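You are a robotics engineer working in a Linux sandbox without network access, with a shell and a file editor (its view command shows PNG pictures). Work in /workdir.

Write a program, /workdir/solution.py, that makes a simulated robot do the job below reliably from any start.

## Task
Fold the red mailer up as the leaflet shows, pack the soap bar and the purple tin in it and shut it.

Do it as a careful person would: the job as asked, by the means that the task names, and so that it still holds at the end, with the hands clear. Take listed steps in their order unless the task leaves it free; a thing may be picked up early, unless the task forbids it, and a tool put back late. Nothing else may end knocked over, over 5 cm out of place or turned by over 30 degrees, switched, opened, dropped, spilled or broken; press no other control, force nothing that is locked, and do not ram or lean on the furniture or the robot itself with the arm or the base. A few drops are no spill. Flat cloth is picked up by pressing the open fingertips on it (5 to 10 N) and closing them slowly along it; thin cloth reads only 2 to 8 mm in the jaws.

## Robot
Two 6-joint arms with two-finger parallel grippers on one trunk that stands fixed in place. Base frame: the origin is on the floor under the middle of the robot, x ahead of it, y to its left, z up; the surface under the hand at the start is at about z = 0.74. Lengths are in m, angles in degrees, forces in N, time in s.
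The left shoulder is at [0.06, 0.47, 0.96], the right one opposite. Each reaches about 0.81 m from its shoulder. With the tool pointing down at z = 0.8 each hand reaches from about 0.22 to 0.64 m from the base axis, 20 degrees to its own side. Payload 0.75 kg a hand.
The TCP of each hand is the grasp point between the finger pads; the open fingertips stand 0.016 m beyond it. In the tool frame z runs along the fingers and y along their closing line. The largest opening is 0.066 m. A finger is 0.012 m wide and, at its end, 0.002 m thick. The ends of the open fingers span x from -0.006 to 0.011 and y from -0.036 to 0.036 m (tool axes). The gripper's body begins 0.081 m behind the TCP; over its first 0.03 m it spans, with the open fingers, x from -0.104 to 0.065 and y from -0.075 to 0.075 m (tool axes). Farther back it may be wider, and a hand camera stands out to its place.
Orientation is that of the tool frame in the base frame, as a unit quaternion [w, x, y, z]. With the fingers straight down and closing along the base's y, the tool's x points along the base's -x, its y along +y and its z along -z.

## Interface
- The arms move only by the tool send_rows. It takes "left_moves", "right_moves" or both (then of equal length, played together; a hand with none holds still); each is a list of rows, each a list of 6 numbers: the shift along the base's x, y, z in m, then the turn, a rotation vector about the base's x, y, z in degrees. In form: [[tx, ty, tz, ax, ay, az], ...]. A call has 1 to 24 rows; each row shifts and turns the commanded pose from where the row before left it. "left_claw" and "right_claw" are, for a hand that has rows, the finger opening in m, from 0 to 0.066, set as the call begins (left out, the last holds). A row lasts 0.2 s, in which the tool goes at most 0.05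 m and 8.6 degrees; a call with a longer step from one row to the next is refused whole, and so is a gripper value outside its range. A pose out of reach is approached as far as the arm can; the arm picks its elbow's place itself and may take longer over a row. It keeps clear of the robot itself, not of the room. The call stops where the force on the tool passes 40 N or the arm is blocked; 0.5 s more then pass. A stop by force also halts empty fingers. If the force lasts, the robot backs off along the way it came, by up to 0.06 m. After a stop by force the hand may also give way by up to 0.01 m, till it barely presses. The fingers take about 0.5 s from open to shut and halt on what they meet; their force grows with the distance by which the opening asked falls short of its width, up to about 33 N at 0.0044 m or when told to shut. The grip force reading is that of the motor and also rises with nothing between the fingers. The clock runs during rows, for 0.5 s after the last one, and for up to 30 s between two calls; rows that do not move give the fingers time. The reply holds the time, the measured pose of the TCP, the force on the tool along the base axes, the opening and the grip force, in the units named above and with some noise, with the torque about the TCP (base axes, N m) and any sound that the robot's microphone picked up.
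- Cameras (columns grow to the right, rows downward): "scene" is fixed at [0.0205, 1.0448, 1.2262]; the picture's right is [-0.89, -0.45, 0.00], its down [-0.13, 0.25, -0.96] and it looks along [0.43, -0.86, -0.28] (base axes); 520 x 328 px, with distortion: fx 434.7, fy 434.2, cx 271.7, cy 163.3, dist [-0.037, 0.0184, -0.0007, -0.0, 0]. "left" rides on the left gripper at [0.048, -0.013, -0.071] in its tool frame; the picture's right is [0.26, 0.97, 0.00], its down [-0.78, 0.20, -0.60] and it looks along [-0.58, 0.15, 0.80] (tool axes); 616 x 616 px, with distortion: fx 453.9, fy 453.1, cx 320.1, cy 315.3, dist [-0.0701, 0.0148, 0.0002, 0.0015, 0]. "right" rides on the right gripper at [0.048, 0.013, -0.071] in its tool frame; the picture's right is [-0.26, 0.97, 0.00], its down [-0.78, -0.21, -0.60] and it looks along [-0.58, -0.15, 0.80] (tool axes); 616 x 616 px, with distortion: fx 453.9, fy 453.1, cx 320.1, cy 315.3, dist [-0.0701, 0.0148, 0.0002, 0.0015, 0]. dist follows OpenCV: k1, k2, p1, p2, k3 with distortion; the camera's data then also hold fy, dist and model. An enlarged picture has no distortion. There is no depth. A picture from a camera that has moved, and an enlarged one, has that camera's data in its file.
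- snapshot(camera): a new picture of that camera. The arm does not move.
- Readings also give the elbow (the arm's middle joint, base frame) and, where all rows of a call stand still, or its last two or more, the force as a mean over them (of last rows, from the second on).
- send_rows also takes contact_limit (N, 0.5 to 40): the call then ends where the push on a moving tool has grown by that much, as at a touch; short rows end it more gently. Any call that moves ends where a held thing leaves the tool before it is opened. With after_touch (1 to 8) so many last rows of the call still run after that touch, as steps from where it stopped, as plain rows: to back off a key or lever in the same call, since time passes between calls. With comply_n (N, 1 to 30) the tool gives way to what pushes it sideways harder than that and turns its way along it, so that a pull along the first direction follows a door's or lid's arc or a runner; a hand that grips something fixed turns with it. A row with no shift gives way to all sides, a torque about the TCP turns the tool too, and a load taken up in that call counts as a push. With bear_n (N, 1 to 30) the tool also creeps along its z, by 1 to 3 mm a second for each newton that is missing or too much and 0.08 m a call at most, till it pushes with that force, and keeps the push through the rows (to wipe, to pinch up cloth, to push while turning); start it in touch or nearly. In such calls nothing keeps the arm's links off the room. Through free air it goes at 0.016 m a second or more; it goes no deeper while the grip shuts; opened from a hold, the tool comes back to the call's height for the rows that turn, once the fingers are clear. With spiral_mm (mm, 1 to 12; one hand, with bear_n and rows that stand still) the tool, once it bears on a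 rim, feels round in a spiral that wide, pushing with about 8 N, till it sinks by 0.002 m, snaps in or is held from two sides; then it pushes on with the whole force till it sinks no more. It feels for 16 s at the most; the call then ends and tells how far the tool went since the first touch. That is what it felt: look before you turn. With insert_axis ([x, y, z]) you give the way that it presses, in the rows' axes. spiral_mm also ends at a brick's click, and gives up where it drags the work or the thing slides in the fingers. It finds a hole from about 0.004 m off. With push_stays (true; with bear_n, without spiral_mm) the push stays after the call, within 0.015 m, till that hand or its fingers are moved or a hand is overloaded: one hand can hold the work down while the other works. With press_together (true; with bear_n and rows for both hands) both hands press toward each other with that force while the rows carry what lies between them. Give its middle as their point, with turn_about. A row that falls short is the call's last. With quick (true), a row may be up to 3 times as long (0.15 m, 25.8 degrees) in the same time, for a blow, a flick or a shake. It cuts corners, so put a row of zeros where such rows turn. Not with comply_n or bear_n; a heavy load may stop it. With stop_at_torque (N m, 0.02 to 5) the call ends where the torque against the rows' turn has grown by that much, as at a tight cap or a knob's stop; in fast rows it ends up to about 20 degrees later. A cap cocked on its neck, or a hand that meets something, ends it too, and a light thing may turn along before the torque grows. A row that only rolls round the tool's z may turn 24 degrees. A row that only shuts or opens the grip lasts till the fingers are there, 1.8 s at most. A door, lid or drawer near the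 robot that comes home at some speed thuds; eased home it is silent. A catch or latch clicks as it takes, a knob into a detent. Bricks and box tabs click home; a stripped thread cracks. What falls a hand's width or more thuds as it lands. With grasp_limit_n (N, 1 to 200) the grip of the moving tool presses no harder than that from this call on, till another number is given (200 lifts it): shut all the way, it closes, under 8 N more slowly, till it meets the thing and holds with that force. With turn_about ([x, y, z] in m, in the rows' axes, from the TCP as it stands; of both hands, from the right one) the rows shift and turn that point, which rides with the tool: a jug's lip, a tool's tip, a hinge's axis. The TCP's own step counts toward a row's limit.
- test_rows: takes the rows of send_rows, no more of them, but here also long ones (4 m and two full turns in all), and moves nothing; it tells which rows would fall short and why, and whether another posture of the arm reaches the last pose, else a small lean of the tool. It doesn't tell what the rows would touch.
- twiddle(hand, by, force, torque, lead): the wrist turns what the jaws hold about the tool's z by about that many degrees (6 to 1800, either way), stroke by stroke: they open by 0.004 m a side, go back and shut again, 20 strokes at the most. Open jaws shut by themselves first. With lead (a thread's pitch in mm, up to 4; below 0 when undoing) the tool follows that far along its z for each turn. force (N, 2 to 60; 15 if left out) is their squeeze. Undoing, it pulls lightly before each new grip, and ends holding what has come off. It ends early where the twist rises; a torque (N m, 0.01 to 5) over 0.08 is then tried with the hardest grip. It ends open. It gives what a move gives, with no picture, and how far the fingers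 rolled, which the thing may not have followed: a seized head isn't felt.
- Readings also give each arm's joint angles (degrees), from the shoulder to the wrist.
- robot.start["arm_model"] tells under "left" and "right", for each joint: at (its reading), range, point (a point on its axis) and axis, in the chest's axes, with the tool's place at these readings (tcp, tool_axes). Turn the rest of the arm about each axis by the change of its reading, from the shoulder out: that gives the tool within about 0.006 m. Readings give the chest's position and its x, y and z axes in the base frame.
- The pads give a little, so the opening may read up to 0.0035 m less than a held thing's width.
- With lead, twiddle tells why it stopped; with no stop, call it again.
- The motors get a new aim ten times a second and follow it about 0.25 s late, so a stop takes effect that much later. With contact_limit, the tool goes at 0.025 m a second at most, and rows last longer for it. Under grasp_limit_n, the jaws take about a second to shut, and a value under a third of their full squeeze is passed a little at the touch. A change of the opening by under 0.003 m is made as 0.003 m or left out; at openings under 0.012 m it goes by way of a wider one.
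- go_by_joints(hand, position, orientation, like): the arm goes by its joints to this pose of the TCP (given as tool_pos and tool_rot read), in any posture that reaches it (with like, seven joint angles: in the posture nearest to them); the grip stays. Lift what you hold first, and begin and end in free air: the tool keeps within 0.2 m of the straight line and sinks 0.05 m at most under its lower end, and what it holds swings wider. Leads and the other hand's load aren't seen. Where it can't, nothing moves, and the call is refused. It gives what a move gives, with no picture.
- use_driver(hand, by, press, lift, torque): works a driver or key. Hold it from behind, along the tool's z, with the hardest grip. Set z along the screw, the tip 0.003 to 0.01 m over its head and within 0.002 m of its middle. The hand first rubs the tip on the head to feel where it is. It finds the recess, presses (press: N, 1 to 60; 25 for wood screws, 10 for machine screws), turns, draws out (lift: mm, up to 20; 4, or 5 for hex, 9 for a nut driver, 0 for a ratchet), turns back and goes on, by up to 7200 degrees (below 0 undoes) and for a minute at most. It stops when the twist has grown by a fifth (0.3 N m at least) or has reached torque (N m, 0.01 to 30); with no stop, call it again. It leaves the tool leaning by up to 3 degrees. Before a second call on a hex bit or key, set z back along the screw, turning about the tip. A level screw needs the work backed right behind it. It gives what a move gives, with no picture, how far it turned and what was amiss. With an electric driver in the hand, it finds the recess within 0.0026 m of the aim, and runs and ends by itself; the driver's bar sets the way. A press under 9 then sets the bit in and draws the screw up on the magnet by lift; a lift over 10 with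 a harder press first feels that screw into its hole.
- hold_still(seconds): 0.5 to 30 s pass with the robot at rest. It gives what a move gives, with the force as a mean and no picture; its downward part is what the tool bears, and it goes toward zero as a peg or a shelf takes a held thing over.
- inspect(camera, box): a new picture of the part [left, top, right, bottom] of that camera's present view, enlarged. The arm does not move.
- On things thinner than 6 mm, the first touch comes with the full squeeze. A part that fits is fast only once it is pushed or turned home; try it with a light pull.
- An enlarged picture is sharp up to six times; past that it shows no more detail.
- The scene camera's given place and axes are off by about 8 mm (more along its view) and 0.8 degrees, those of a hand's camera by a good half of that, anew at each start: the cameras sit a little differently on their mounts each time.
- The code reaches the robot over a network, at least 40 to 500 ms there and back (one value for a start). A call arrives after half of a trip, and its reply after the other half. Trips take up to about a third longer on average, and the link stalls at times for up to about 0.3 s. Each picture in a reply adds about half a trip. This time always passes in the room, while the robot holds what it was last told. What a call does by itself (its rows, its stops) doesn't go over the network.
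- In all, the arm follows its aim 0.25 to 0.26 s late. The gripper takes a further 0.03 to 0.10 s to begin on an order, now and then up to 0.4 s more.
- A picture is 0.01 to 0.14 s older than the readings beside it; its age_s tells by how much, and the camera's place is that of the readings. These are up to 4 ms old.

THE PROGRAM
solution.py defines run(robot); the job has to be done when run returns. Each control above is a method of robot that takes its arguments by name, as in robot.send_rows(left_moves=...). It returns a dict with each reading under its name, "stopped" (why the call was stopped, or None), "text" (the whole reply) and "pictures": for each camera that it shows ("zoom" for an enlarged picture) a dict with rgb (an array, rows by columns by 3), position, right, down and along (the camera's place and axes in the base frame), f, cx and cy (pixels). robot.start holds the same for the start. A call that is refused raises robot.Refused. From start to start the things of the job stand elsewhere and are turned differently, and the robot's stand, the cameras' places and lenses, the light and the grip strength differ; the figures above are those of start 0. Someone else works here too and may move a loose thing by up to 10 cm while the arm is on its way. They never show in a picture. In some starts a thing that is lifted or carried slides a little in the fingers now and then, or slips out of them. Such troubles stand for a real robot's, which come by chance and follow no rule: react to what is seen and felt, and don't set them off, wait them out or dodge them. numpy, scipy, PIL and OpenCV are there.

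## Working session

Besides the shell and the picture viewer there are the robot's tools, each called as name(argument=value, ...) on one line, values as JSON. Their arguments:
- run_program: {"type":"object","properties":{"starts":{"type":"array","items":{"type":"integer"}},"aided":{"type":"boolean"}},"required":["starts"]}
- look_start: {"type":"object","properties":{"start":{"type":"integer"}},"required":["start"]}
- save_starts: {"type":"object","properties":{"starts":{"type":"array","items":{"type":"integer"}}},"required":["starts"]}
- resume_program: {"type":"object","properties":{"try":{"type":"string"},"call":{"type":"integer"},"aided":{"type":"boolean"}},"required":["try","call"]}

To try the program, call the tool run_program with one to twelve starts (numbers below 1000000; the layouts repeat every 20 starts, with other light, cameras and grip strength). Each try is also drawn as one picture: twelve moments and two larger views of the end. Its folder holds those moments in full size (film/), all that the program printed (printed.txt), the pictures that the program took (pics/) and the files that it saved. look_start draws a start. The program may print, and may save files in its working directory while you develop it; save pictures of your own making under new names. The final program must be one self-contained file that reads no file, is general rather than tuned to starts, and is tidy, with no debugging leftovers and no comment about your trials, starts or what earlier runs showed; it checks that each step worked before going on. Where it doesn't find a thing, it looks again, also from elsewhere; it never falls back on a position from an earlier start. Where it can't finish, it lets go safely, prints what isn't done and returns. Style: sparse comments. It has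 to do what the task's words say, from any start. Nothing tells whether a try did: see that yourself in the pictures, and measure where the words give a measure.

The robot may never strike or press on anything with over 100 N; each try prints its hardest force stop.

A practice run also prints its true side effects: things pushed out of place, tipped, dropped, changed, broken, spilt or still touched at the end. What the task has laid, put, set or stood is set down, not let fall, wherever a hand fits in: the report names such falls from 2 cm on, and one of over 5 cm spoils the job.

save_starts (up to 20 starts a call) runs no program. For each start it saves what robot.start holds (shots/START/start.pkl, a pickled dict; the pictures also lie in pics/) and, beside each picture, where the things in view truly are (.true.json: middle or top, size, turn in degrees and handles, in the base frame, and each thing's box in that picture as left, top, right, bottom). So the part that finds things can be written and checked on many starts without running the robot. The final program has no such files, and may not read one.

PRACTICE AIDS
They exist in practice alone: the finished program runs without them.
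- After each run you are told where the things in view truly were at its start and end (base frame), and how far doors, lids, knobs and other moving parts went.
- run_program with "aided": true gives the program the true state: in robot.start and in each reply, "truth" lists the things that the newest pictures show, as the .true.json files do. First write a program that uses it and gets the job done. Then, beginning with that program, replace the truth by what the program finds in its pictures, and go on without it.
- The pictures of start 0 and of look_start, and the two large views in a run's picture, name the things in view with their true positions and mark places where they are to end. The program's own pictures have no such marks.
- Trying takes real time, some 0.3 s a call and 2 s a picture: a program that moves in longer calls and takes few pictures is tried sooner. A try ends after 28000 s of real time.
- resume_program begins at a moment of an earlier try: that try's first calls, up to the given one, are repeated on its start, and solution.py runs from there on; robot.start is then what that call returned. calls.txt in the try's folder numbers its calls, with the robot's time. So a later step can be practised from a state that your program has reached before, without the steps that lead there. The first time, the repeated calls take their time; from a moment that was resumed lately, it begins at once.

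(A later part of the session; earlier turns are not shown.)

```bash
cd /workdir && sed -n 1,420p dev/job.py
```

```text
def finger(R, way, opening=OPEN):
    """Place along the closing line of the finger that lies toward `way`."""
    return np.sign(R[:, 1] @ way) * opening / 2


def heel(R, way=UP):
    """How far a fingertip's corner stands out from its middle, along `way`."""
    return 0.0065 * abs(R[:, 0] @ way) + 0.002 * abs(R[:, 1] @ way)


def astride(a, b, along, look):
    """Pose and opening that put the fingertips at `a` and `b`, pointing about `along`."""
    y = unit(b - a)
    z = unit(along - y * (along @ y))
    x = np.cross(y, z)
    return at_tip(aim(z, x * np.sign(x @ look)), (a + b) / 2), np.linalg.norm(b - a)


def turned(keys, t):
    """Orientation at `t` between the (t, R) pairs of `keys`."""
    s = np.interp(t, [k[0] for k in keys], np.arange(len(keys)))
    i = min(int(s), len(keys) - 2)
    return blend(pose(keys[i][1]), pose(keys[i + 1][1]), s - i)[:3, :3]


# Views of the flat blank for the left hand (mirrored for the right): fingertip, lean toward, tilt, look toward.
ROUND = [((0.30, 0.27, 1.00), -60, 0, -60), ((0.33, 0.22, 0.99), 0, 0, 10), ((0.40, 0.16, 0.84), -110, 35, 30),
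         ((0.38, 0.20, 0.85), -90, 45, 0), ((0.30, 0.15, 0.83), 0, 8, -25), ((0.36, 0.19, 0.82), -80, 25, -75),
         ((0.38, 0.17, 0.87), 90, 15, -90), ((0.47, 0.17, 0.85), -90, 30, -140), ((0.45, 0.13, 0.85), 0, 18, -175),
         ((0.44, 0.17, 0.90), -90, 40, -150), ((0.40, 0.20, 0.92), -90, 0, -90), ((0.34, 0.25, 0.93), -90, 14, -75)]
BEHIND, ASLANT, PARKED, OVERHEAD = ROUND[-5], ROUND[-3], ROUND[-1], ((0.33, 0.08, 0.97), 0, 0, 0)
# Spots on the blank, clear of its creases and slots, where a fingertip can slide it.
SPOTS = ([('floor', u, v) for u in (-28, 0, 28) for v in (-50, 0, 50)]
         + [(wall, u, v) for wall, u in (('front', -81), ('back', 81), ('lid', 135), ('lid', 185), ('tuck', 237)) for v in (-50, 0, 50)]
         + [(side + wall, u, s * v) for side, s in (('left', 1), ('right', -1)) for wall, v in ((' outer', 120), (' inner', 180)) for u in (-25, 0, 25)])
SKIN = np.vstack([lattice(spans, 25) for spans in BODY])


def stance(hand, tip, toward, tilt, look):
    s = hand.sign
    return at_tip(aim(leaning(s * toward, tilt), heading(s * look)), np.array(tip) * (1, s, 1))


def drawn_back(T, far):
    return shifted(T, -T[:3, 2] * far)


def grasp_pose(place, end, pitch, roll=0):
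    """Pose with the fingers across a thing lying at `place`, leaning toward one of its ends."""
    length = place[:3, 0] * end
    return at_tip(rot(length, roll) @ aim(length * np.tan(np.radians(pitch)) - UP, -length), place[:3, 3] + UP * 0.007)


class Job:
    def __init__(self, robot):
        self.robot = robot
        self.arms = Arms(robot)
        self.left, self.right = self.arms.hands
        self.box = Mailer(flat_pose(0.37, 0, 0, TABLE))
        self.table = None
        self.holder, self.held_at, self.loose = None, None, {}
        self.peak = {'front': 148.0, 'back': 149.0}
        self.packed, self.tries, self.patience = {}, 0, 1.0

    def go(self, paths, **how):
        self.arms.move(paths, free=True, **how)
        show(self, 'go', list(paths))
        self.arms.settle(list(paths))

    def travel(self, paths, **how):
        paths = {h: h.route(p if isinstance(p, list) else [p]) for h, p in paths.items()}
        self.arms.move(paths, free=True, **dict(dict(speed=0.22), **how))

    def other(self, hand):
        return self.right if hand is self.left else self.left

    def park(self, *hands):
        away = [h for h in hands or self.arms.hands if np.abs(gap(h.goal, stance(h, *PARKED))).max() > 0.002]
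        if away:
            self.travel({h: stance(h, *PARKED) for h in away}, grip={h: OPEN for h in away}, rest=1)

    def shots(self, *hands):
        shots = [Shot(self.robot.snapshot(camera=h.side)['pictures'][h.side], h) for h in hands or self.arms.hands]
        for shot in shots:
            for part in self.other(shot.hand).parts():
                shot.hide(part)
        keep(self, shots)
        return shots

    def survey(self):
        """Look at the flat blank from all round, calibrate both arms on it and map the table."""
        box, hands = self.box, self.arms.hands
        self.travel({h: pose(aim(-UP, heading(-h.sign * 45)), (0.3, h.sign * 0.33, 1.0)) for h in hands}, speed=0.15)
        for _ in range(3):
            shots = []
            for view in ROUND:
                self.travel({h: stance(h, *view) for h in hands}, rest=1)
                shots += self.shots()
            box.place = flat_pose(0.37, 0, 0, TABLE)
            search(box, shots[:2] + [Picture(self.robot.snapshot(camera='scene')['pictures']['scene'])], 0.2, 180)
            good = calibrate(box, shots, hands)
            for h in hands:
                h.goal = h.chain.frames(h.q_goal + h.offset)[0]
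                learn_tint(box, shots, h)
            log('good views', [sum(shot.hand is h for shot in good) for h in hands], self.left.offset, self.right.offset)
            if all(sum(shot.hand is h for shot in good) >= 6 for h in hands) and self.in_place(shots[-2:]):
                self.table = Table(box, shots)
                if all(place is not None for place in self.table.items.values()):
                    return
        raise Trouble('the mailer, the soap bar and the tin were not all found')

    def in_place(self, shots):
        """Whether the mailer is still about where it was last seen; if so, its place is brought up to date."""
        box, was = self.box, self.box.place
        share = refine(box, shots, (16, 10, 6, 4), place=0.004)[1]
        judge(self, share, 'glance')
        if share > 0.35 and np.linalg.norm(gap(was, box.place) / (1, 1, 1, 1, 1, 10)) < 0.009:
            return True
        box.place = was
        return False

    def look(self):
        """See where the mailer lies and how its creases stand, with the hands that are free."""
        hands = [h for h in self.arms.hands if h is not self.holder]
        first, shots = {}, []
        if 'front' in self.loose and self.box.angle['front'] > 60 > self.box.angle['back'] * 6:
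            first = {h: stance(h, *ASLANT) for h in hands}
        elif self.box.angle['lid'] > 30:
            first = {h: stance(h, *BEHIND) for h in hands}
        elif self.box.locked:
            first = {h: stance(h, *OVERHEAD) for h in hands if h.side + ' wing' in self.loose}
        if first:
            self.park(*hands)
            self.travel(first, rest=1)
            shots = self.shots(*first)
        self.park(*hands)
        share = track(self.box, shots + self.shots(*hands), self.loose)
        judge(self, share)
        if share < 0.45:
            self.let_go()
            shots = []
            for view in (PARKED, ROUND[0], ROUND[1], PARKED):
                self.travel({h: stance(h, *view) for h in self.arms.hands}, grip={h: OPEN for h in self.arms.hands}, rest=1)
                shots += self.shots()
            share = track(self.box, shots[2:], self.loose)
            judge(self, share)
        if share < 0.3:
            raise Trouble('the mailer cannot be made out')

    def clearance(self, T, fingers=()):
        """How far the gripper at this pose stays from the mailer and from what stands on the table."""
        points = apply(T, np.vstack([SKIN, *fingers]))
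        return min(SHAPE.distance(self.box.frames(), points), self.table.headroom(points), points[:len(SKIN), 2].min() - TABLE)

    def comfort(self, hand, grasp, opening=0.056):
        """How well a grasp suits the arm and the room there is; below zero it will not do."""
        ease = hand.ease(grasp)
        if ease < 3:
            return -1.0
        room = min(self.clearance(T, finger_hulls(opening, 0)) for T in (grasp, drawn_back(grasp, 0.05), drawn_back(grasp, 0.1)))
        return min((min(ease, hand.ease(drawn_back(grasp, 0.1))) - 3) / 20, (room - 0.003) / 0.025, 1.0)

    def best_grasp(self, place, hands, pitches):
        options = [(self.comfort(hand, grasp_pose(place, end, pitch, roll)), abs(roll) / 40 + abs(pitch - 17) / 30, hand, end, pitch, roll)
                   for hand in hands for end in (1, -1) for pitch in pitches for roll in range(-21, 22, 7)]
        options = [option for option in options if option[0] > 0]
        log('grasp', len(options), options and max(options, key=lambda o: o[0] - o[1]))
        return max(options, key=lambda o: o[0] - o[1])[2:] if options else None

    def find(self, name):
        """Look for a thing that is not where it was, from one side of the table and then from further round."""
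        for view in ROUND[:2] + [((0.42, 0.27, 0.98), 0, 15, 20), ((0.36, 0.27, 1.0), 0, 5, 170)]:
            self.travel({h: stance(h, *view) for h in self.arms.hands}, grip={h: OPEN for h in self.arms.hands}, rest=1)
            place = find_item(self.shots(), name, self.table.free())
            if place is not None:
                self.table.items[name] = place
                return self.park()
        raise Trouble('the %s was not found' % name)

    def close_in(self, hand, name, end, pitch, roll, sure):
        """Bring the open fingers astride a thing, looking on the way; False if it is not, or does not stay, where it was."""
        items = self.table.items
        for far, within in ((0.055, 0.012), (0.025, 0.005)):
            was = items[name]
            self.go({hand: drawn_back(grasp_pose(was, end, pitch, roll), far)}, grip={hand: 0.058})
            seen = find_item(self.shots(hand), name, self.table.free() & item_patch(was, 0.05))
            checked(self, name, seen)
            if seen is None and sure:
                continue
            items[name] = seen if seen is None or seen[:3, 0] @ was[:3, 0] > 0 else seen @ flat_pose(0, 0, 180)
            if seen is None or np.abs(gap(was, items[name]) / (1, 1, 1, 1, 1, 18)).max() > within:
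                return False
        self.go({hand: grasp_pose(items[name], end, pitch, roll)}, speed=0.06)
        note(self, 'astride', True)
        return hand.miss()[2] < 0.009

    def pick(self, name, pitches):
        """Take a thing across its width; returns the hand and its pitch, or None where no such grasp fits."""
        arms, items = self.arms, self.table.items
        self.let_go()
        last = None
        for _ in range(6):
            if items[name] is None:
                self.find(name)
            sure, last = last is not None and np.linalg.norm(gap(last, items[name])[:3]) < 0.006, items[name]
            choice = self.best_grasp(items[name], arms.hands, pitches)
            if choice is None:
                return None
            hand, end, pitch, roll = choice
            self.park()
            above = drawn_back(grasp_pose(items[name], end, pitch, roll), 0.1)
            self.travel({hand: above}, grip={hand: 0.058})
            if self.close_in(hand, name, end, pitch, roll, sure):
                arms.move({}, grip={hand: 0}, rest=5, grasp_limit_n=18)
                self.travel({hand: drawn_back(hand.goal, 0.02)}, speed=0.08)
                note(self, 'held')
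                if self.holds(hand):
                    return hand, pitch
                arms.move({}, grip={hand: OPEN}, rest=2, grasp_limit_n=200)
            self.travel({hand: above})
        raise Trouble('the %s could not be picked up' % name)

    def holds(self, hand):
        return 0.037 < hand.width < 0.048

    def set_down(self, hand, down, within=1.0):
        """Lower the thing in the hand until it bears, let go of it and draw back; False if it was lost before."""
        self.go({hand: drawn_back(down, 0.025)})
        if self.holds(hand):
            self.go({hand: shifted(down, UP * 0.006)}, speed=0.06)
            note(self, 'low', True)
            if hand.miss()[2] > within:
                self.travel({hand: drawn_back(down, 0.06)})
                raise Trouble('something is in the way')
            self.arms.move({hand: down}, push={hand: -UP * 5}, speed=0.03, rest=1)
            note(self, 'down')
        held = self.holds(hand)
        self.arms.move({}, grip={hand: 0.05}, push={hand: (0, 0, 0)}, rest=3, grasp_limit_n=200)
        self.travel({hand: drawn_back(down, 0.1)}, rest=1)
        note(self, 'off', True)
        return held

    def carry(self, hand, name, lane, down):
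        """Take the thing in the hand along a lane and set it down at down(); where that fails, put it back."""
        home, lane = drawn_back(hand.goal, -0.02), [hand.goal] + lane
        try:
            self.confirm(self.other(hand))
            self.travel({hand: lane[1:]}, speed=0.15)
            note(self, 'carried')
            self.confirm(self.other(hand))
            if self.holds(hand) and self.set_down(hand, down(), 0.007):
                return
        except Trouble:
            if self.holds(hand) and hand.opening == 0:
                nearest = np.argmin([np.linalg.norm(T[:3, 3] - hand.goal[:3, 3]) for T in lane])
                self.travel({hand: lane[nearest::-1]}, speed=0.1)
                self.set_down(hand, home)
            raise
        self.table.items[name] = None
        raise Trouble('the %s slipped out of the fingers' % name)

    def draw_near(self, name):
        """Slide a thing that no grasp fits toward open table, under a fingertip."""
        table, place = self.table, self.table.items[name]
        hand = self.left if place[1, 3] > 0 else self.right
        taken = np.any([~table.free(), footprint(self.box, 0.01)] + [item_patch(p, 0.01) for other, p in table.items.items() if other != name and p is not None], 0)

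        def cost(d):
            swept = item_patch(shifted(place, d / 3), 0) | item_patch(shifted(place, d), 0.015)
            return (swept & taken).sum() * 0.002 + np.linalg.norm((place[:3, 3] + d)[:2] - (0.54, hand.sign * 0.23))
        stroke = min((heading(a) * far for a in range(0, 360, 30) for far in (0.035, 0.06)), key=cost)
        tools = [aim(leaning(toward, tilt), heading(look)) for toward in (-90, -45, 0, 45, 90) for tilt in (12, 32) for look in (-90, 0, 90, 180)]
        spots = [at_tip(R, place[:3, 3] + UP * (ITEM[2] + heel(R))) for R in tools]
        ease = [min(self.comfort(hand, spot, 0), self.comfort(hand, shifted(spot, stroke), 0)) for spot in spots]
        log('draw', name, sv(stroke, 3), max(ease), np.argmax(ease))
        if max(ease) < -0.5:
            raise Trouble('the %s is out of reach' % name)
        spot = spots[np.argmax(ease)]
        self.park()
        self.travel({hand: drawn_back(spot, 0.1)}, grip={hand: 0})
        table.items[name] = None
        self.pin(hand, spot, 7)
        note(self, 'on it')
        self.arms.move({hand: shifted(hand.goal, stroke)}, push={hand: hand.push + 3 * unit(stroke)}, speed=0.04, rest=1)
        note(self, 'drawn')
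        self.lift_off(hand)

    def set_aside(self, name, needed):
        """Put a thing where it is out of the way and easy to take."""
        table = self.table
        taken = self.pick(name, (17, 5, 30, 42))
        if taken is None:
            return self.draw_near(name)
        hand, pitch = taken
        others = [item_patch(place, 0.03) for other, place in table.items.items() if other != name and place is not None]
        for place in table.resting_places(np.any([needed] + others, 0), hand.sign):
            ease, end = max((min(self.comfort(hand, grasp_pose(place, end, p)) for p in {17, pitch}), end) for end in (1, -1))
            if ease > 0.3:
                break
        else:
            place, end = table.items[name], np.sign(table.items[name][:3, 0] @ hand.goal[:3, 2])
        down = grasp_pose(place, end, pitch)
        log('aside', name, sv(place[:3, 3], 3), yaw_of(place))
        self.carry(hand, name, [shifted(hand.goal, UP * 0.017), drawn_back(down, 0.038)], lambda: down)
        table.items[name] = place

    def slide(self):
        """One stroke of the mailer toward the work place, under two fingertips."""
        box, arms = self.box, self.arms
        way = self.table.way_to_work(box)
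        way = way[:1 + (len(way) - 1) // int(abs(wrap(yaw_of(way[-1]) - yaw_of(way[0]))) / 50 + 1)]
        spots = np.array([(u, v, BOARD) for panel, u, v in SPOTS if box.frame(panel)[2, 2] > 0.998])
        tracks = np.array([apply(place, spots / 1000) for place in way])
        tools = {h: aim(leaning(-h.sign * 90, 20), heading(0)) for h in arms.hands}
        knuckles = np.vstack([hull[hull[:, 2] < 0] for hull in finger_hulls(0, 0)] + [SKIN])

        def strain(hand):
            stretch = np.linalg.norm(tracks - 0.22 * tools[hand][:, 2] - hand.chain.point[0], axis=2)
            room = np.array([SHAPE.distance(box.frames(), apply(at_tip(tools[hand], p), knuckles)) for p in tracks[0]])
            worst = np.max([stretch - 0.53, 0.3 - tracks[..., 0], tracks[..., 0] - 0.48, 0.025 - read_map(self.table.inland, tracks), 0 * stretch], (0, 1))
            return worst + 10 * np.maximum(0.008 - room, 0)
        apart = (tracks[:, :, None, 1] - tracks[:, None, :, 1]).min(0)
        cost = strain(self.left)[:, None] + strain(self.right) + 3 * np.maximum(0.15 - apart, 0) + 0.08 * np.abs(apart - 0.33)
        chosen = dict(zip(arms.hands, np.unravel_index(cost.argmin(), cost.shape)))
        log('slide', [sv(spots[k], 0) for k in chosen.values()], 'cost %.3f' % cost.min(), sv(way[-1][:2, 3], 3), '%.1f' % yaw_of(way[-1]))
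        self.hold(self.left, *spots[chosen[self.left], :2], tools[self.left], 17)
        spot = self.spot(*spots[chosen[self.right], :2], tools[self.right])
        self.travel({self.right: drawn_back(spot, 0.08)}, grip={self.right: 0})
        self.pin(self.right, spot, 17)
        paths, pushes = {}, {}
        for h, k in chosen.items():
            line, onward = tracks[1:, k] - tracks[0, k], unit(tracks[-1, k] - tracks[-2, k] + 1e-9)
            # The fingertips creep on the card, so they go a little farther than it should.
            line = np.vstack([line, line[-1] + onward * min(0.15 * np.linalg.norm(line[-1]) + 0.001, 0.012)])
            paths[h], pushes[h] = [shifted(h.goal, d) for d in line], h.push * np.interp(h.force[2], (24, 32), (1, 0.7)) + 5 * onward
        arms.move(paths, push=pushes, speed=0.06, rest=1)
        note(self, 'slid')
        self.holder = None
        self.lift_off(*arms.hands)
        box.place = way[-1]

    def drag(self):
        """Take the box back to the work place by a finished wall."""
        hand = self.holder if self.holder and self.held_at == 'wall' else self.left
        self.clamp(hand)
        self.go({hand: self.table.work @ inv(self.box.place) @ hand.goal}, speed=0.05)
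        self.box.place = self.table.work

    def bear(self, hand, goal, force, y=0.0):
        """Press a fingertip down at `goal`. Easing off would let the joints' friction take the push away."""
        self.arms.move({hand: goal}, push={hand: -UP * force}, speed=0.04, rest=1)
        short = hand.miss(y)[2]
        if short < -0.001 or hand.force[2] > 31:
            self.arms.move({hand: shifted(hand.goal, UP * short)}, speed=0.04, rest=1)

    def hold(self, hand, u, v, R, force=16):
        """Pin the mailer down with shut fingers, while the other hand's camera watches that it has not been moved."""
        if self.holder is hand and self.held_at == (u, v):
            return
        self.let_go()
        self.park()
        self.travel({hand: shifted(drawn_back(self.spot(u, v, R), 0.08), UP * 0.012)}, grip={hand: 0})
        self.confirm(self.other(hand))
        self.pin(hand, self.spot(u, v, R), force)
        self.holder, self.held_at = hand, (u, v)
        self.confirm(self.other(hand))

    def spot(self, u, v, R):
        return at_tip(R, self.box.at(u, v, BOARD) + UP * heel(R))

    def pin(self, hand, spot, force):
        self.go({hand: shifted(spot, UP * 0.008)})
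        self.bear(hand, spot, force)

    def confirm(self, hand):
        if not self.in_place(self.shots(hand)):
            raise Trouble('the mailer has moved')

    def lift_off(self, *hands):
        for h in hands:
            h.trim = np.zeros(3)
        self.arms.move({h: shifted(h.goal, UP * 0.012) for h in hands}, push={h: (0, 0, 0) for h in hands}, speed=0.05)
        self.travel({h: drawn_back(h.goal, 0.08) for h in hands})

    def let_go(self):
        hand, self.holder = self.holder, None
        if hand and self.held_at == 'wall':
            self.arms.move({}, grip={hand: 0.026}, push={hand: (0, 0, 0)}, rest=2)
            self.travel({hand: drawn_back(hand.goal, 0.06)})
        elif hand:
            self.lift_off(hand)

    def press(self, hand, force):
        """Push harder until the arm reads this force from below."""
        for _ in range(3):
            if hand.force[2] < force - 2:
                self.arms.move({}, push={hand: hand.push - UP * min((force - hand.force[2]) / 2, 4)}, rest=2)

    def prise(self, hand, edge, R, stops, force, stay, fade=1.0):
        """Take a flat flap up by friction on its cut edge; edge(a) gives the edge and the way it faces at angle a."""
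        arms, holder = self.arms, self.other(hand)
        point, out = edge(0)
        y = finger(R, out)
        R = min((rot(R[:, 1], lean) @ R for lean in (0, -5, 5, -10, 10)), key=lambda R: max(hand.stretch(at_tip(R, point, y)), 0.574))
        start = at_tip(R, point + out * 0.006 + UP * (heel(R) - 0.0018), y)
        self.travel({hand: shifted(start, UP * 0.06)}, grip={hand: OPEN})
        self.go({hand: shifted(start, UP * 0.006)})
        note(self, 'over')
        self.bear(hand, start, 10, y)
        near(self, 'down', hand, y)
        level, held = hand.tip(y)[2], holder.push
        arms.move({hand: shifted(hand.goal, -out * 0.007 - UP * 0.001)}, speed=0.02, rest=1,
                  push={hand: -out * (force + 2) - UP * np.interp(hand.force[2], (13, 21), (11, 5)), holder: held + out * (force - 8)})
        near(self, 'in', hand, y)
        way = out
        for first, last in zip((0,) + stops, stops):
            if hand.miss(y) @ way < -0.016:
                break
```

```bash
cd /workdir && sed -n 420,760p dev/job.py
```

```text
                break
            path = []
            for a in np.linspace(first, last, 4)[1:]:
                p, way = edge(a)
                path.append(at_tip(R, p - way * 0.002 + UP * (level - point[2]), y))
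            lift = np.cross(way, np.cross(UP, out))
            arms.move({hand: path}, push={hand: -way * force * np.interp(last, (20, 50), (1, fade)) + lift * 2}, speed=0.03)
            hand.catch_up(y, lift)
            near(self, 'at %d' % last, hand, y, last == stops[-1], **{k: v * last for k, v in self.expect.items()})
        arms.wait(stay)
        state(self)
        hand.trim = np.zeros(3)
        arms.move({hand: shifted(hand.goal, way * 0.008)}, push={hand: (0, 0, 0), holder: held}, speed=0.05)
        note(self, 'off', **{k: v * stops[-1] * .4 for k, v in self.expect.items()})

    def swing(self, hand, place, stops, y=0.0, push=None, speed=0.05):
        """Follow place(a) through the angles of `stops`."""
        for first, last in zip(stops, stops[1:]):
            path = [place(a) for a in np.linspace(first, last, int(abs(last - first) / 6) + 2)[1:]]
            self.arms.move({hand: path}, push={hand: push(last)} if push else None, speed=speed)
            hand.catch_up(y, unit(apply(path[-1], TIP + (0, y, 0)) - apply(path[-2], TIP + (0, y, 0))))
            near(self, 'at %d' % last, hand, y, last == stops[-1], **{k: v * last for k, v in self.expect.items()})

    def bottom_out(self, hand, goal, wall, y, facing):
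        """Keep a wall pressed over at `goal`, where its ears already bear on the side flaps, while the crease creeps."""
        way, force = self.box.frame(wall, {wall: facing})[:3, 2], 6.0
        for _ in range(7):
            self.arms.move({hand: goal}, push={hand: way * force}, speed=0.03, rest=6)
            force = np.clip(force - np.clip(hand.miss(y) @ way * 1200, -3.5, 3.5), 0, 17)
            near(self, 'hard %.0f' % force, hand, y)

    def enter(self, hand, start, opening, far):
        self.travel({hand: drawn_back(start, far)}, grip={hand: opening})
        self.go({hand: start})

    def ease_back(self, hand, path):
        hand.trim = np.zeros(3)
        self.arms.move({hand: path}, push={hand: (0, 0, 0)})

    def release(self, hand, far):
        self.arms.move({}, grip={hand: 0.025}, rest=2)
        self.travel({hand: drawn_back(hand.goal, far)})

    def withdraw(self, hand, way, far=0.05):
        hand.trim = np.zeros(3)
        self.arms.move({hand: shifted(hand.goal, way)}, push={hand: (0, 0, 0)}, speed=0.06)
        self.travel({hand: shifted(hand.goal, -hand.goal[:3, 2] * far)})

    def edge(self, panel, u, v, out):
        def place(a):
            T = self.box.frame(panel, {panel: a})
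            return apply(T, np.array([u, v, BOARD / 2]) / 1000), T[:3, :3] @ (out[0], out[1], 0)
        return place

    def hold_for_front(self):
        self.hold(self.left, 28, 50, self.box.tool(-130, 39, 23), 23)

    def start_front(self):
        self.hold_for_front()
        self.expect = {'F': 1}
        self.prise(self.right, self.edge('front', -108.5, 26, (-1, 0)), self.box.tool(0, 7, 90), (6, 16, 28, 42), 14, 3)
        self.withdraw(self.right, UP * 0.005, 0.03)
        self.box.angle['front'] = 25

    def fold_front(self):
        """Hook a finger under the front wall and fold it well past upright, so that it springs back to stand."""
        box, hand, now = self.box, self.right, self.box.angle['front']
        self.hold_for_front()
        keys = [(10, box.tool(35, 16, 92)), (70, box.tool(60, 12, 70)), (140, box.tool(70, 22, 65))]
        y = finger(keys[0][1], box.way(-1, 0, 0))

        def place(a):
            R, A = turned(keys, a), {'front': a}
            low = box.at(-108.5, -22, 0, 'front', A)
            low = low + R[:, 2] * min(0.014, low[2] - box.at(0, 0, 4)[2])
            return at_tip(R, low + (box.at(-96, -22, -1, 'front', A) - low) * np.interp(a, (65, 95), (0, 1)), y)

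        def push(a):
            axes = box.frame('front', {'front': a})[:3, :3]
            return axes[:, 0] * np.interp(a, (50, 80), (4, 0)) + axes[:, 2] * (1 + a / 45)
        self.press(self.left, 23)
        if now > 70:
            self.peak['front'] += min((85.5 - now) / 0.6, 7)
        first = max(12, now - 22)
        start = shifted(place(first), box.way(-0.004, 0, 0))
        self.travel({hand: shifted(start, UP * 0.05)}, grip={hand: OPEN})
        self.go({hand: start})
        near(self, 'down', hand, y)
        self.arms.move({hand: place(first)}, push={hand: push(0) * 0.7}, speed=0.03)
        near(self, 'under', hand, y)
        self.expect = {'F': 1}
        self.swing(hand, place, [first] + [a for a in (30, 50, 70, 95, 120, 135) if a > first + 5], y, push)
        self.bottom_out(hand, place(self.peak['front']), 'front', y, 155)
        self.withdraw(hand, UP * 0.03 + box.way(-0.02, 0, 0))
        note(self, 'off', True, F=85)
        self.let_go()
        box.angle.update({'front': 85, 'left front ear': -8, 'right front ear': -8})

    def start_wing(self):
        box = self.box
        self.hold(self.left, 160, 40, box.tool(-70, 36, 4))
        self.expect = {'rW': 1}
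        self.prise(self.right, self.edge('right wing', 162, -122, (0, -1)), box.tool(90, 8, 0), (7, 20, 35, 52), 9, 3)
        self.withdraw(self.right, UP * 0.005)
        self.let_go()
        box.angle['right wing'] = 28

    def on_wing(self, hand, angles, skew, u=163, v=98):
        """Pose with the fingers astride the lid wing, pointing at its crease."""
        wing = hand.side + ' wing'
        R = self.box.frame(wing, angles)[:3, :3] @ rot(UP, -hand.sign * skew) @ aim((0, -hand.sign, 0), (-1, 0, 0))
        return at_tip(R, self.box.at(u, hand.sign * v, BOARD / 2, wing, angles))

    def lift_back(self):
        """Raise the back wall and the lid by the right wing."""
        box, hand = self.box, self.right
        self.hold(self.left, -14, 8, box.tool(-53, 19, 177))
        skew = max((14, 10, 7), key=lambda skew: min(hand.ease(self.on_wing(hand, {'back': 0, 'right wing': 38}, skew, 170)), 10))

        def place(a):
            return self.on_wing(hand, {'back': a, 'right wing': np.interp(a, (15, 60, 97), (38, 24, 18))}, skew, 170)
        R = self.on_wing(hand, {'back': 0, 'right wing': 35}, skew)[:3, :3]
        y = finger(R, -UP)
        start = at_tip(R, box.at(170, -130, 6), y)
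        self.travel({hand: shifted(start, UP * 0.05)}, grip={hand: OPEN})
        self.go({hand: start})
        note(self, 'beside', True)
        self.arms.move({hand: at_tip(R, box.at(170, -101, 6), y)}, speed=0.04)
        near(self, 'under', hand, y, True, rW=30)
        for opening in (0.044, 0.022):
            self.arms.move({hand: blend(hand.goal, place(8), 0.4)}, grip={hand: opening}, speed=0.04)
        self.arms.move({hand: place(8)}, grip={hand: 0}, speed=0.04, rest=3)
        near(self, 'pinched', hand, 0, True, B=8, rW=38)
        self.expect = {'B': 1}
        self.swing(hand, place, (8, 25, 50, 75, 97), 0, lambda a: box.frame('back', {'back': a})[:3, 2] * a / 40)
        self.arms.wait(6)
        state(self)
        hand.trim = np.zeros(3)
        self.arms.move({hand: [place(80), place(57)]}, push={hand: (0, 0, 0)}, speed=0.1)
        note(self, 'back', B=57, rW=26)
        self.arms.move({}, grip={hand: 0.025}, rest=2)
        self.travel({hand: drawn_back(hand.goal, 0.05)})
        note(self, 'off', True)
        self.let_go()
        box.angle['back'] = 51

    def hold_left_flap(self, force=16):
        self.hold(self.left, -17, 127, self.box.tool(-85, 38, 120), force)

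    def fold_back(self):
        box, hand, now = self.box, self.right, self.box.angle['back']
        self.hold_left_flap(20)
        keys = [(50, box.tool(111, 67, 98)), (110, box.tool(140, 50, 138))]

        def place(a):
            u, v = np.interp(a, (130, 142), (126, 108)), np.interp(a, (50, 95), (-68, -62))
            return at_tip(turned(keys, a), box.at(u, v, -4, 'lid', {'back': a}))
        if now > 70:
            self.peak['back'] += min((86.5 - now) / 0.6, 7)
        self.enter(hand, place(now - 8), 0, 0.08)
        note(self, 'beside', True)
        self.expect = {'B': 1}
        self.swing(hand, place, [now - 8] + [a for a in (75, 100, 118, 130, 136, 142) if a > now], 0, lambda a: box.frame('back', {'back': a})[:3, 2] * a / 45)
        self.bottom_out(hand, place(self.peak['back']), 'back', 0, 170)
        self.ease_back(hand, [place(a) for a in (130, 115, 100, 85, 72)])
        note(self, 'back', B=85)
        self.withdraw(hand, box.way(0, -0.01, 0), 0.07)
        note(self, 'off', True)
        self.let_go()
        box.angle.update({'back': 86, 'left back ear': -8, 'right back ear': -8})

    def fold_ear(self, hand, wall):
        box, s, end = self.box, hand.sign, 1 if wall == 'back' else -1
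        ear = '%s %s ear' % (hand.side, wall)
        now = min(box.angle[ear], 60)
        self.hold(self.other(hand), 0, -s * 118, box.tool(s * 90, 30, 0))
        tools = ((-105, 47, -100), (-79, 59, -57)) if end > 0 else ((-92, 43, -20), (-99, 51, 20))
        keys = [(a, box.tool(s * toward, tilt, s * look)) for a, (toward, tilt, look) in zip((0, 148), tools)]

        def place(a):
            # Bearing low and rising keeps the wall from leaning in, which would jam the ear on the floor.
            height = np.interp(a, (now - 10, max(60, now + 20), 120), (8, 19, 23))
            return at_tip(turned(keys, a), box.at(end * (54 + height), s * 123, -4, ear, {ear: a, wall: np.interp(a, (0, 70), (78, 68))}))
        away = -box.frame(ear, {ear: now})[:3, 2]
        self.enter(hand, shifted(place(now - 10), away * (0.016, 0.016, 0) + UP * 0.002), 0, 0.07)
        note(self, 'beside')
        self.expect = {SHORT[ear]: 1}
        stops = [now - 10] + [a for a in (20, 45, 70, 95, 120, 140, 152) if a > now + 5]
        self.arms.move({hand: place(now - 10)}, speed=0.05)
        self.swing(hand, place, stops, 0, lambda a: box.frame(ear, {ear: a})[:3, 2] * a / 90)
        self.arms.wait(8)
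        state(self)
        self.ease_back(hand, [place(a) for a in (135, 120, 105, 90, 75)])
        self.withdraw(hand, box.way(0, s * 0.01, 0), 0.09)
        note(self, 'off', True, **{SHORT[ear]: 88})
        box.angle.update({ear: 90, wall: 72})

    def stand_front(self):
        """Folding the ears lets the walls sag; push the front one up again."""
        box, hand = self.box, self.right
        self.hold_left_flap()

        def place(a):
            return at_tip(box.tool(62, 18, 72), box.at(-101, -30, -3, 'front', {'front': a}))
        self.enter(hand, place(box.angle['front'] - 14), 0, 0.08)
        note(self, 'beside')
        self.expect = {'F': 1}
        self.swing(hand, place, (box.angle['front'] - 14, 85, 95), 0, lambda a: box.frame('front', {'front': a})[:3, 2] * a / 30)
        self.arms.wait(2)
        self.ease_back(hand, [place(84), place(70)])
        note(self, 'back', F=85)
        self.withdraw(hand, box.way(0, -0.01, 0), 0.08)
        box.angle['front'] = 85

    def stand_back(self):
        """Stand the back wall up again by the right wing, and bend that straight."""
        box, hand = self.box, self.right
        self.hold_left_flap()

        def place(a, wing):
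            return self.on_wing(hand, {'back': a, 'right wing': wing}, 18, 168)
        self.enter(hand, place(box.angle['back'], box.angle['right wing'] - 6), OPEN, 0.06)
        note(self, 'astride', True)
        self.arms.move({}, grip={hand: 0}, rest=3)
        self.arms.move({hand: [place(88, 10), place(92, -10), place(94, -24)]}, speed=0.05)
        near(self, 'bent', hand, 0, True, B=94, rW=-24)
        self.arms.wait(5)
        self.arms.move({hand: place(87, 0)}, speed=0.05)
        near(self, 'eased', hand, 0, False, B=86, rW=0)
        self.release(hand, 0.05)
        note(self, 'off', True)
        self.let_go()
        box.angle.update({'back': 86, 'right wing': 0})

    def jaws(self, s, lower, upper, u=-1):
        """Pose and opening that put the two fingertips at these (v, w) beside the side wall `s`."""
        box = self.box
        a, b = box.at(u, s * lower[0], lower[1]), box.at(u, s * upper[0], upper[1])
        tilt = np.degrees(np.arctan2(upper[1] - lower[1], lower[0] - upper[0]))
        R = box.tool(-s * 90, tilt, 0)
        pitch = np.interp(tilt, (0, 12, 34), (22, 17, 0)) * np.sign(np.cross(R[:, 1], R[:, 2]) @ box.way(1, 0, 0))
        return at_tip(rot(R[:, 1], pitch) @ R, (a + b) / 2), np.linalg.norm(a - b)

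    def hold_floor(self, hand):
        self.hold(hand, -9, hand.sign * 22, self.box.tool(-hand.sign * 45, 16, hand.sign * 89))

    def start_side(self, hand):
        s, inner = hand.sign, hand.side + ' inner'
        self.hold_floor(self.other(hand))
        self.expect = {SHORT[inner]: 1}
        self.prise(hand, self.edge(inner, -10, s * 202.5, (0, s)), self.box.tool(-s * 90, 7, 0), (7, 20, 36, 52), 9, 2, 0.65)
        self.withdraw(hand, UP * 0.005 + self.box.way(0, s * 0.015, 0), 0.03)
        self.box.angle[inner] = 22

    def lift_side(self, hand):
        """Slip a finger under the raised end of the side flap and stand the outer wall up."""
        s, side, box = hand.sign, hand.side + ' ', self.box
        self.hold_floor(self.other(hand))
        keys = [(20, box.tool(-s * 90, 50, 0)), (90, box.tool(-s * 90, 48, 0))]
        y = finger(keys[0][1], -UP)
        start = at_tip(keys[0][1], box.at(-10, s * 203, 6), y)
        self.travel({hand: shifted(start, box.way(0, s * 0.01, 0.04))}, grip={hand: OPEN})
        self.go({hand: start})
        note(self, 'beside', True)
        self.arms.move({hand: at_tip(keys[0][1], box.at(-10, s * 160, 8), y)}, push={hand: box.way(0, -s * 1, 0)}, speed=0.04)
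        near(self, 'wedge', hand, y, True, **{side[0] + 'O': 10, side[0] + 'I': 30})

        def place(a):
            return at_tip(turned(keys, a), box.at(-10, s * 163, -1, side + 'inner', {side + 'outer': a, side + 'top': 4, side + 'inner': 29}), y)
        self.expect = {side[0] + 'O': 1}
        self.swing(hand, place, (2, 18, 50, 80, 94), y, lambda a: box.frame(side + 'outer', {side + 'outer': a})[:3, 2] * a / 45)
        self.arms.wait(5)
        state(self)
        self.ease_back(hand, [place(70), place(45)])
        note(self, 'back', **{side[0] + 'O': 50})
        self.withdraw(hand, box.way(0, s * 0.01, 0), 0.09)
        note(self, 'off', True)
        box.angle[side + 'outer'] = 50

    def roll_side(self, hand):
        s, side, box, arms = hand.sign, hand.side + ' ', self.box, self.arms
        # Angles of the three creases, how far out the upper finger bears, and where the lower one is.
        keys = np.array([(40, 0, 25, 10, 165, 22), (92, 3, 28, 10, 100, 36), (92, 45, 32, 10, 93, 35), (92, 88, 35, 10, 91, 34),
                         (90, 90, 48, 24, 91, 32), (90, 88, 62, 36, 91, 22), (90, 88, 66, 47, 91, 12)], float)

        def place(t):
            outer, top, inner, far, v, w = (np.interp(t, range(len(keys)), column) for column in keys.T)
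            angles = {side + 'outer': outer, side + 'top': top, side + 'inner': inner}
            upper = apply(inv(box.place), box.at(0, s * (150 + far), 0, side + 'inner', angles)) * 1000
            return self.jaws(s, (v, w), (s * upper[1], upper[2])), box.frame(side + 'inner', angles)[:3, 2], angles
        self.hold_floor(self.other(hand))
        (start, opening), _, _ = place(0)
        clicks = arms.clicks
        self.travel({hand: shifted(start, box.way(0, s * 0.03, 0.03))}, grip={hand: opening})
        self.go({hand: start})
        note(self, 'open', True)
        for t in (0.5, 1, 1.5, 2, 2.5, 3, 3.5, 4, 4.5, 5, 6):
            (goal, opening), way, angles = place(t)
            arms.move({hand: goal}, grip={hand: opening}, push={hand: way * np.interp(t, (0, 1, 1.5, 3, 4, 5), (1, 3, 6, 6, 3, 0)) * (np.abs(UP) if t > 2.7 else 1)}, speed=0.05)
            hand.catch_up(0, gain=0.5)
            near(self, 'roll %.1f' % t, hand, 0, t in (1, 2, 3, 4, 5), **{SHORT[k]: a for k, a in angles.items()})
            if t == 3:
                self.let_go()
                self.park(self.other(hand))
                near(self, 'alone', hand)
        hand.trim = np.zeros(3)
        for opening in (0.022, 0.016, 0.011, 0):
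            arms.move({hand: self.jaws(s, (90, 14), (90 - max(opening * 1000, 10), 14))[0]}, grip={hand: opening}, rest=2)
            near(self, 'pinch', hand, 0, opening == 0, **{side[0] + 'T': 90, side[0] + 'I': 90})
        box.angle.update({side + 'outer': 55, side + 'top': 48, side + 'inner': 55})
        for limit in (8, 5, 3):
            arms.move({hand: shifted(hand.goal, -UP * 0.003)}, grip={hand: 0}, push={hand: -UP * 14}, rest=3, grasp_limit_n=limit)
            near(self, 'ease %d' % limit, hand, 0, True)
            if arms.clicks > clicks:
                home = {side + 'outer': 90, side + 'top': 81, side + 'inner': 98, side + 'front ear': 90, side + 'back ear': 90}
                box.angle.update(home)
                box.locked |= set(home)
                break
        self.ease_back(hand, shifted(hand.goal, UP * (hand.miss()[2] + 0.001)))
        arms.move({}, grip={hand: 0.025}, rest=3, grasp_limit_n=200)
        near(self, 'open', hand, 0, True)
        self.travel({hand: [shifted(hand.goal, box.way(0, 0, 0.03)), shifted(hand.goal, box.way(-0.018, 0, 0.07))]})
        note(self, 'off', True)

    def over_box(self, u, v, w):
        return at_tip(self.box.tool(0, 17, 180), self.box.at(u, v, w))

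    def lies_inside(self, hand, name):
        """Look into the box for a thing, and note where it lies."""
        box, s = self.box, hand.sign
        floor = patch(apply(box.place, block(np.array([0.1, 0.15, 0]))))
        self.travel({hand: self.over_box(-22, s * 27, 106)}, grip={hand: OPEN}, rest=1)
        shots = self.shots(hand)
        seen = find_item(shots, name, floor, TABLE + BOARD / 1000)
        rows, columns = np.nonzero(without_specks(share_of_views(shots, name, TABLE + 0.025) > 0.5, 3) & floor)
        if seen is None and len(rows) > 40:
            (x, y), size, yaw = cv2.minAreaRect(np.float32(np.c_[columns, rows] * CELL + (AREA[0], AREA[2])))
            seen = flat_pose(x, y, yaw + 90 * (size[1] > size[0]), TABLE)
        log('inside', name, None if seen is None else (sv((inv(box.place) @ seen)[:2, 3] * 1000), yaw_of(inv(box.place) @ seen)))
        if seen is not None:
            self.packed[name] = inv(box.place) @ seen
```

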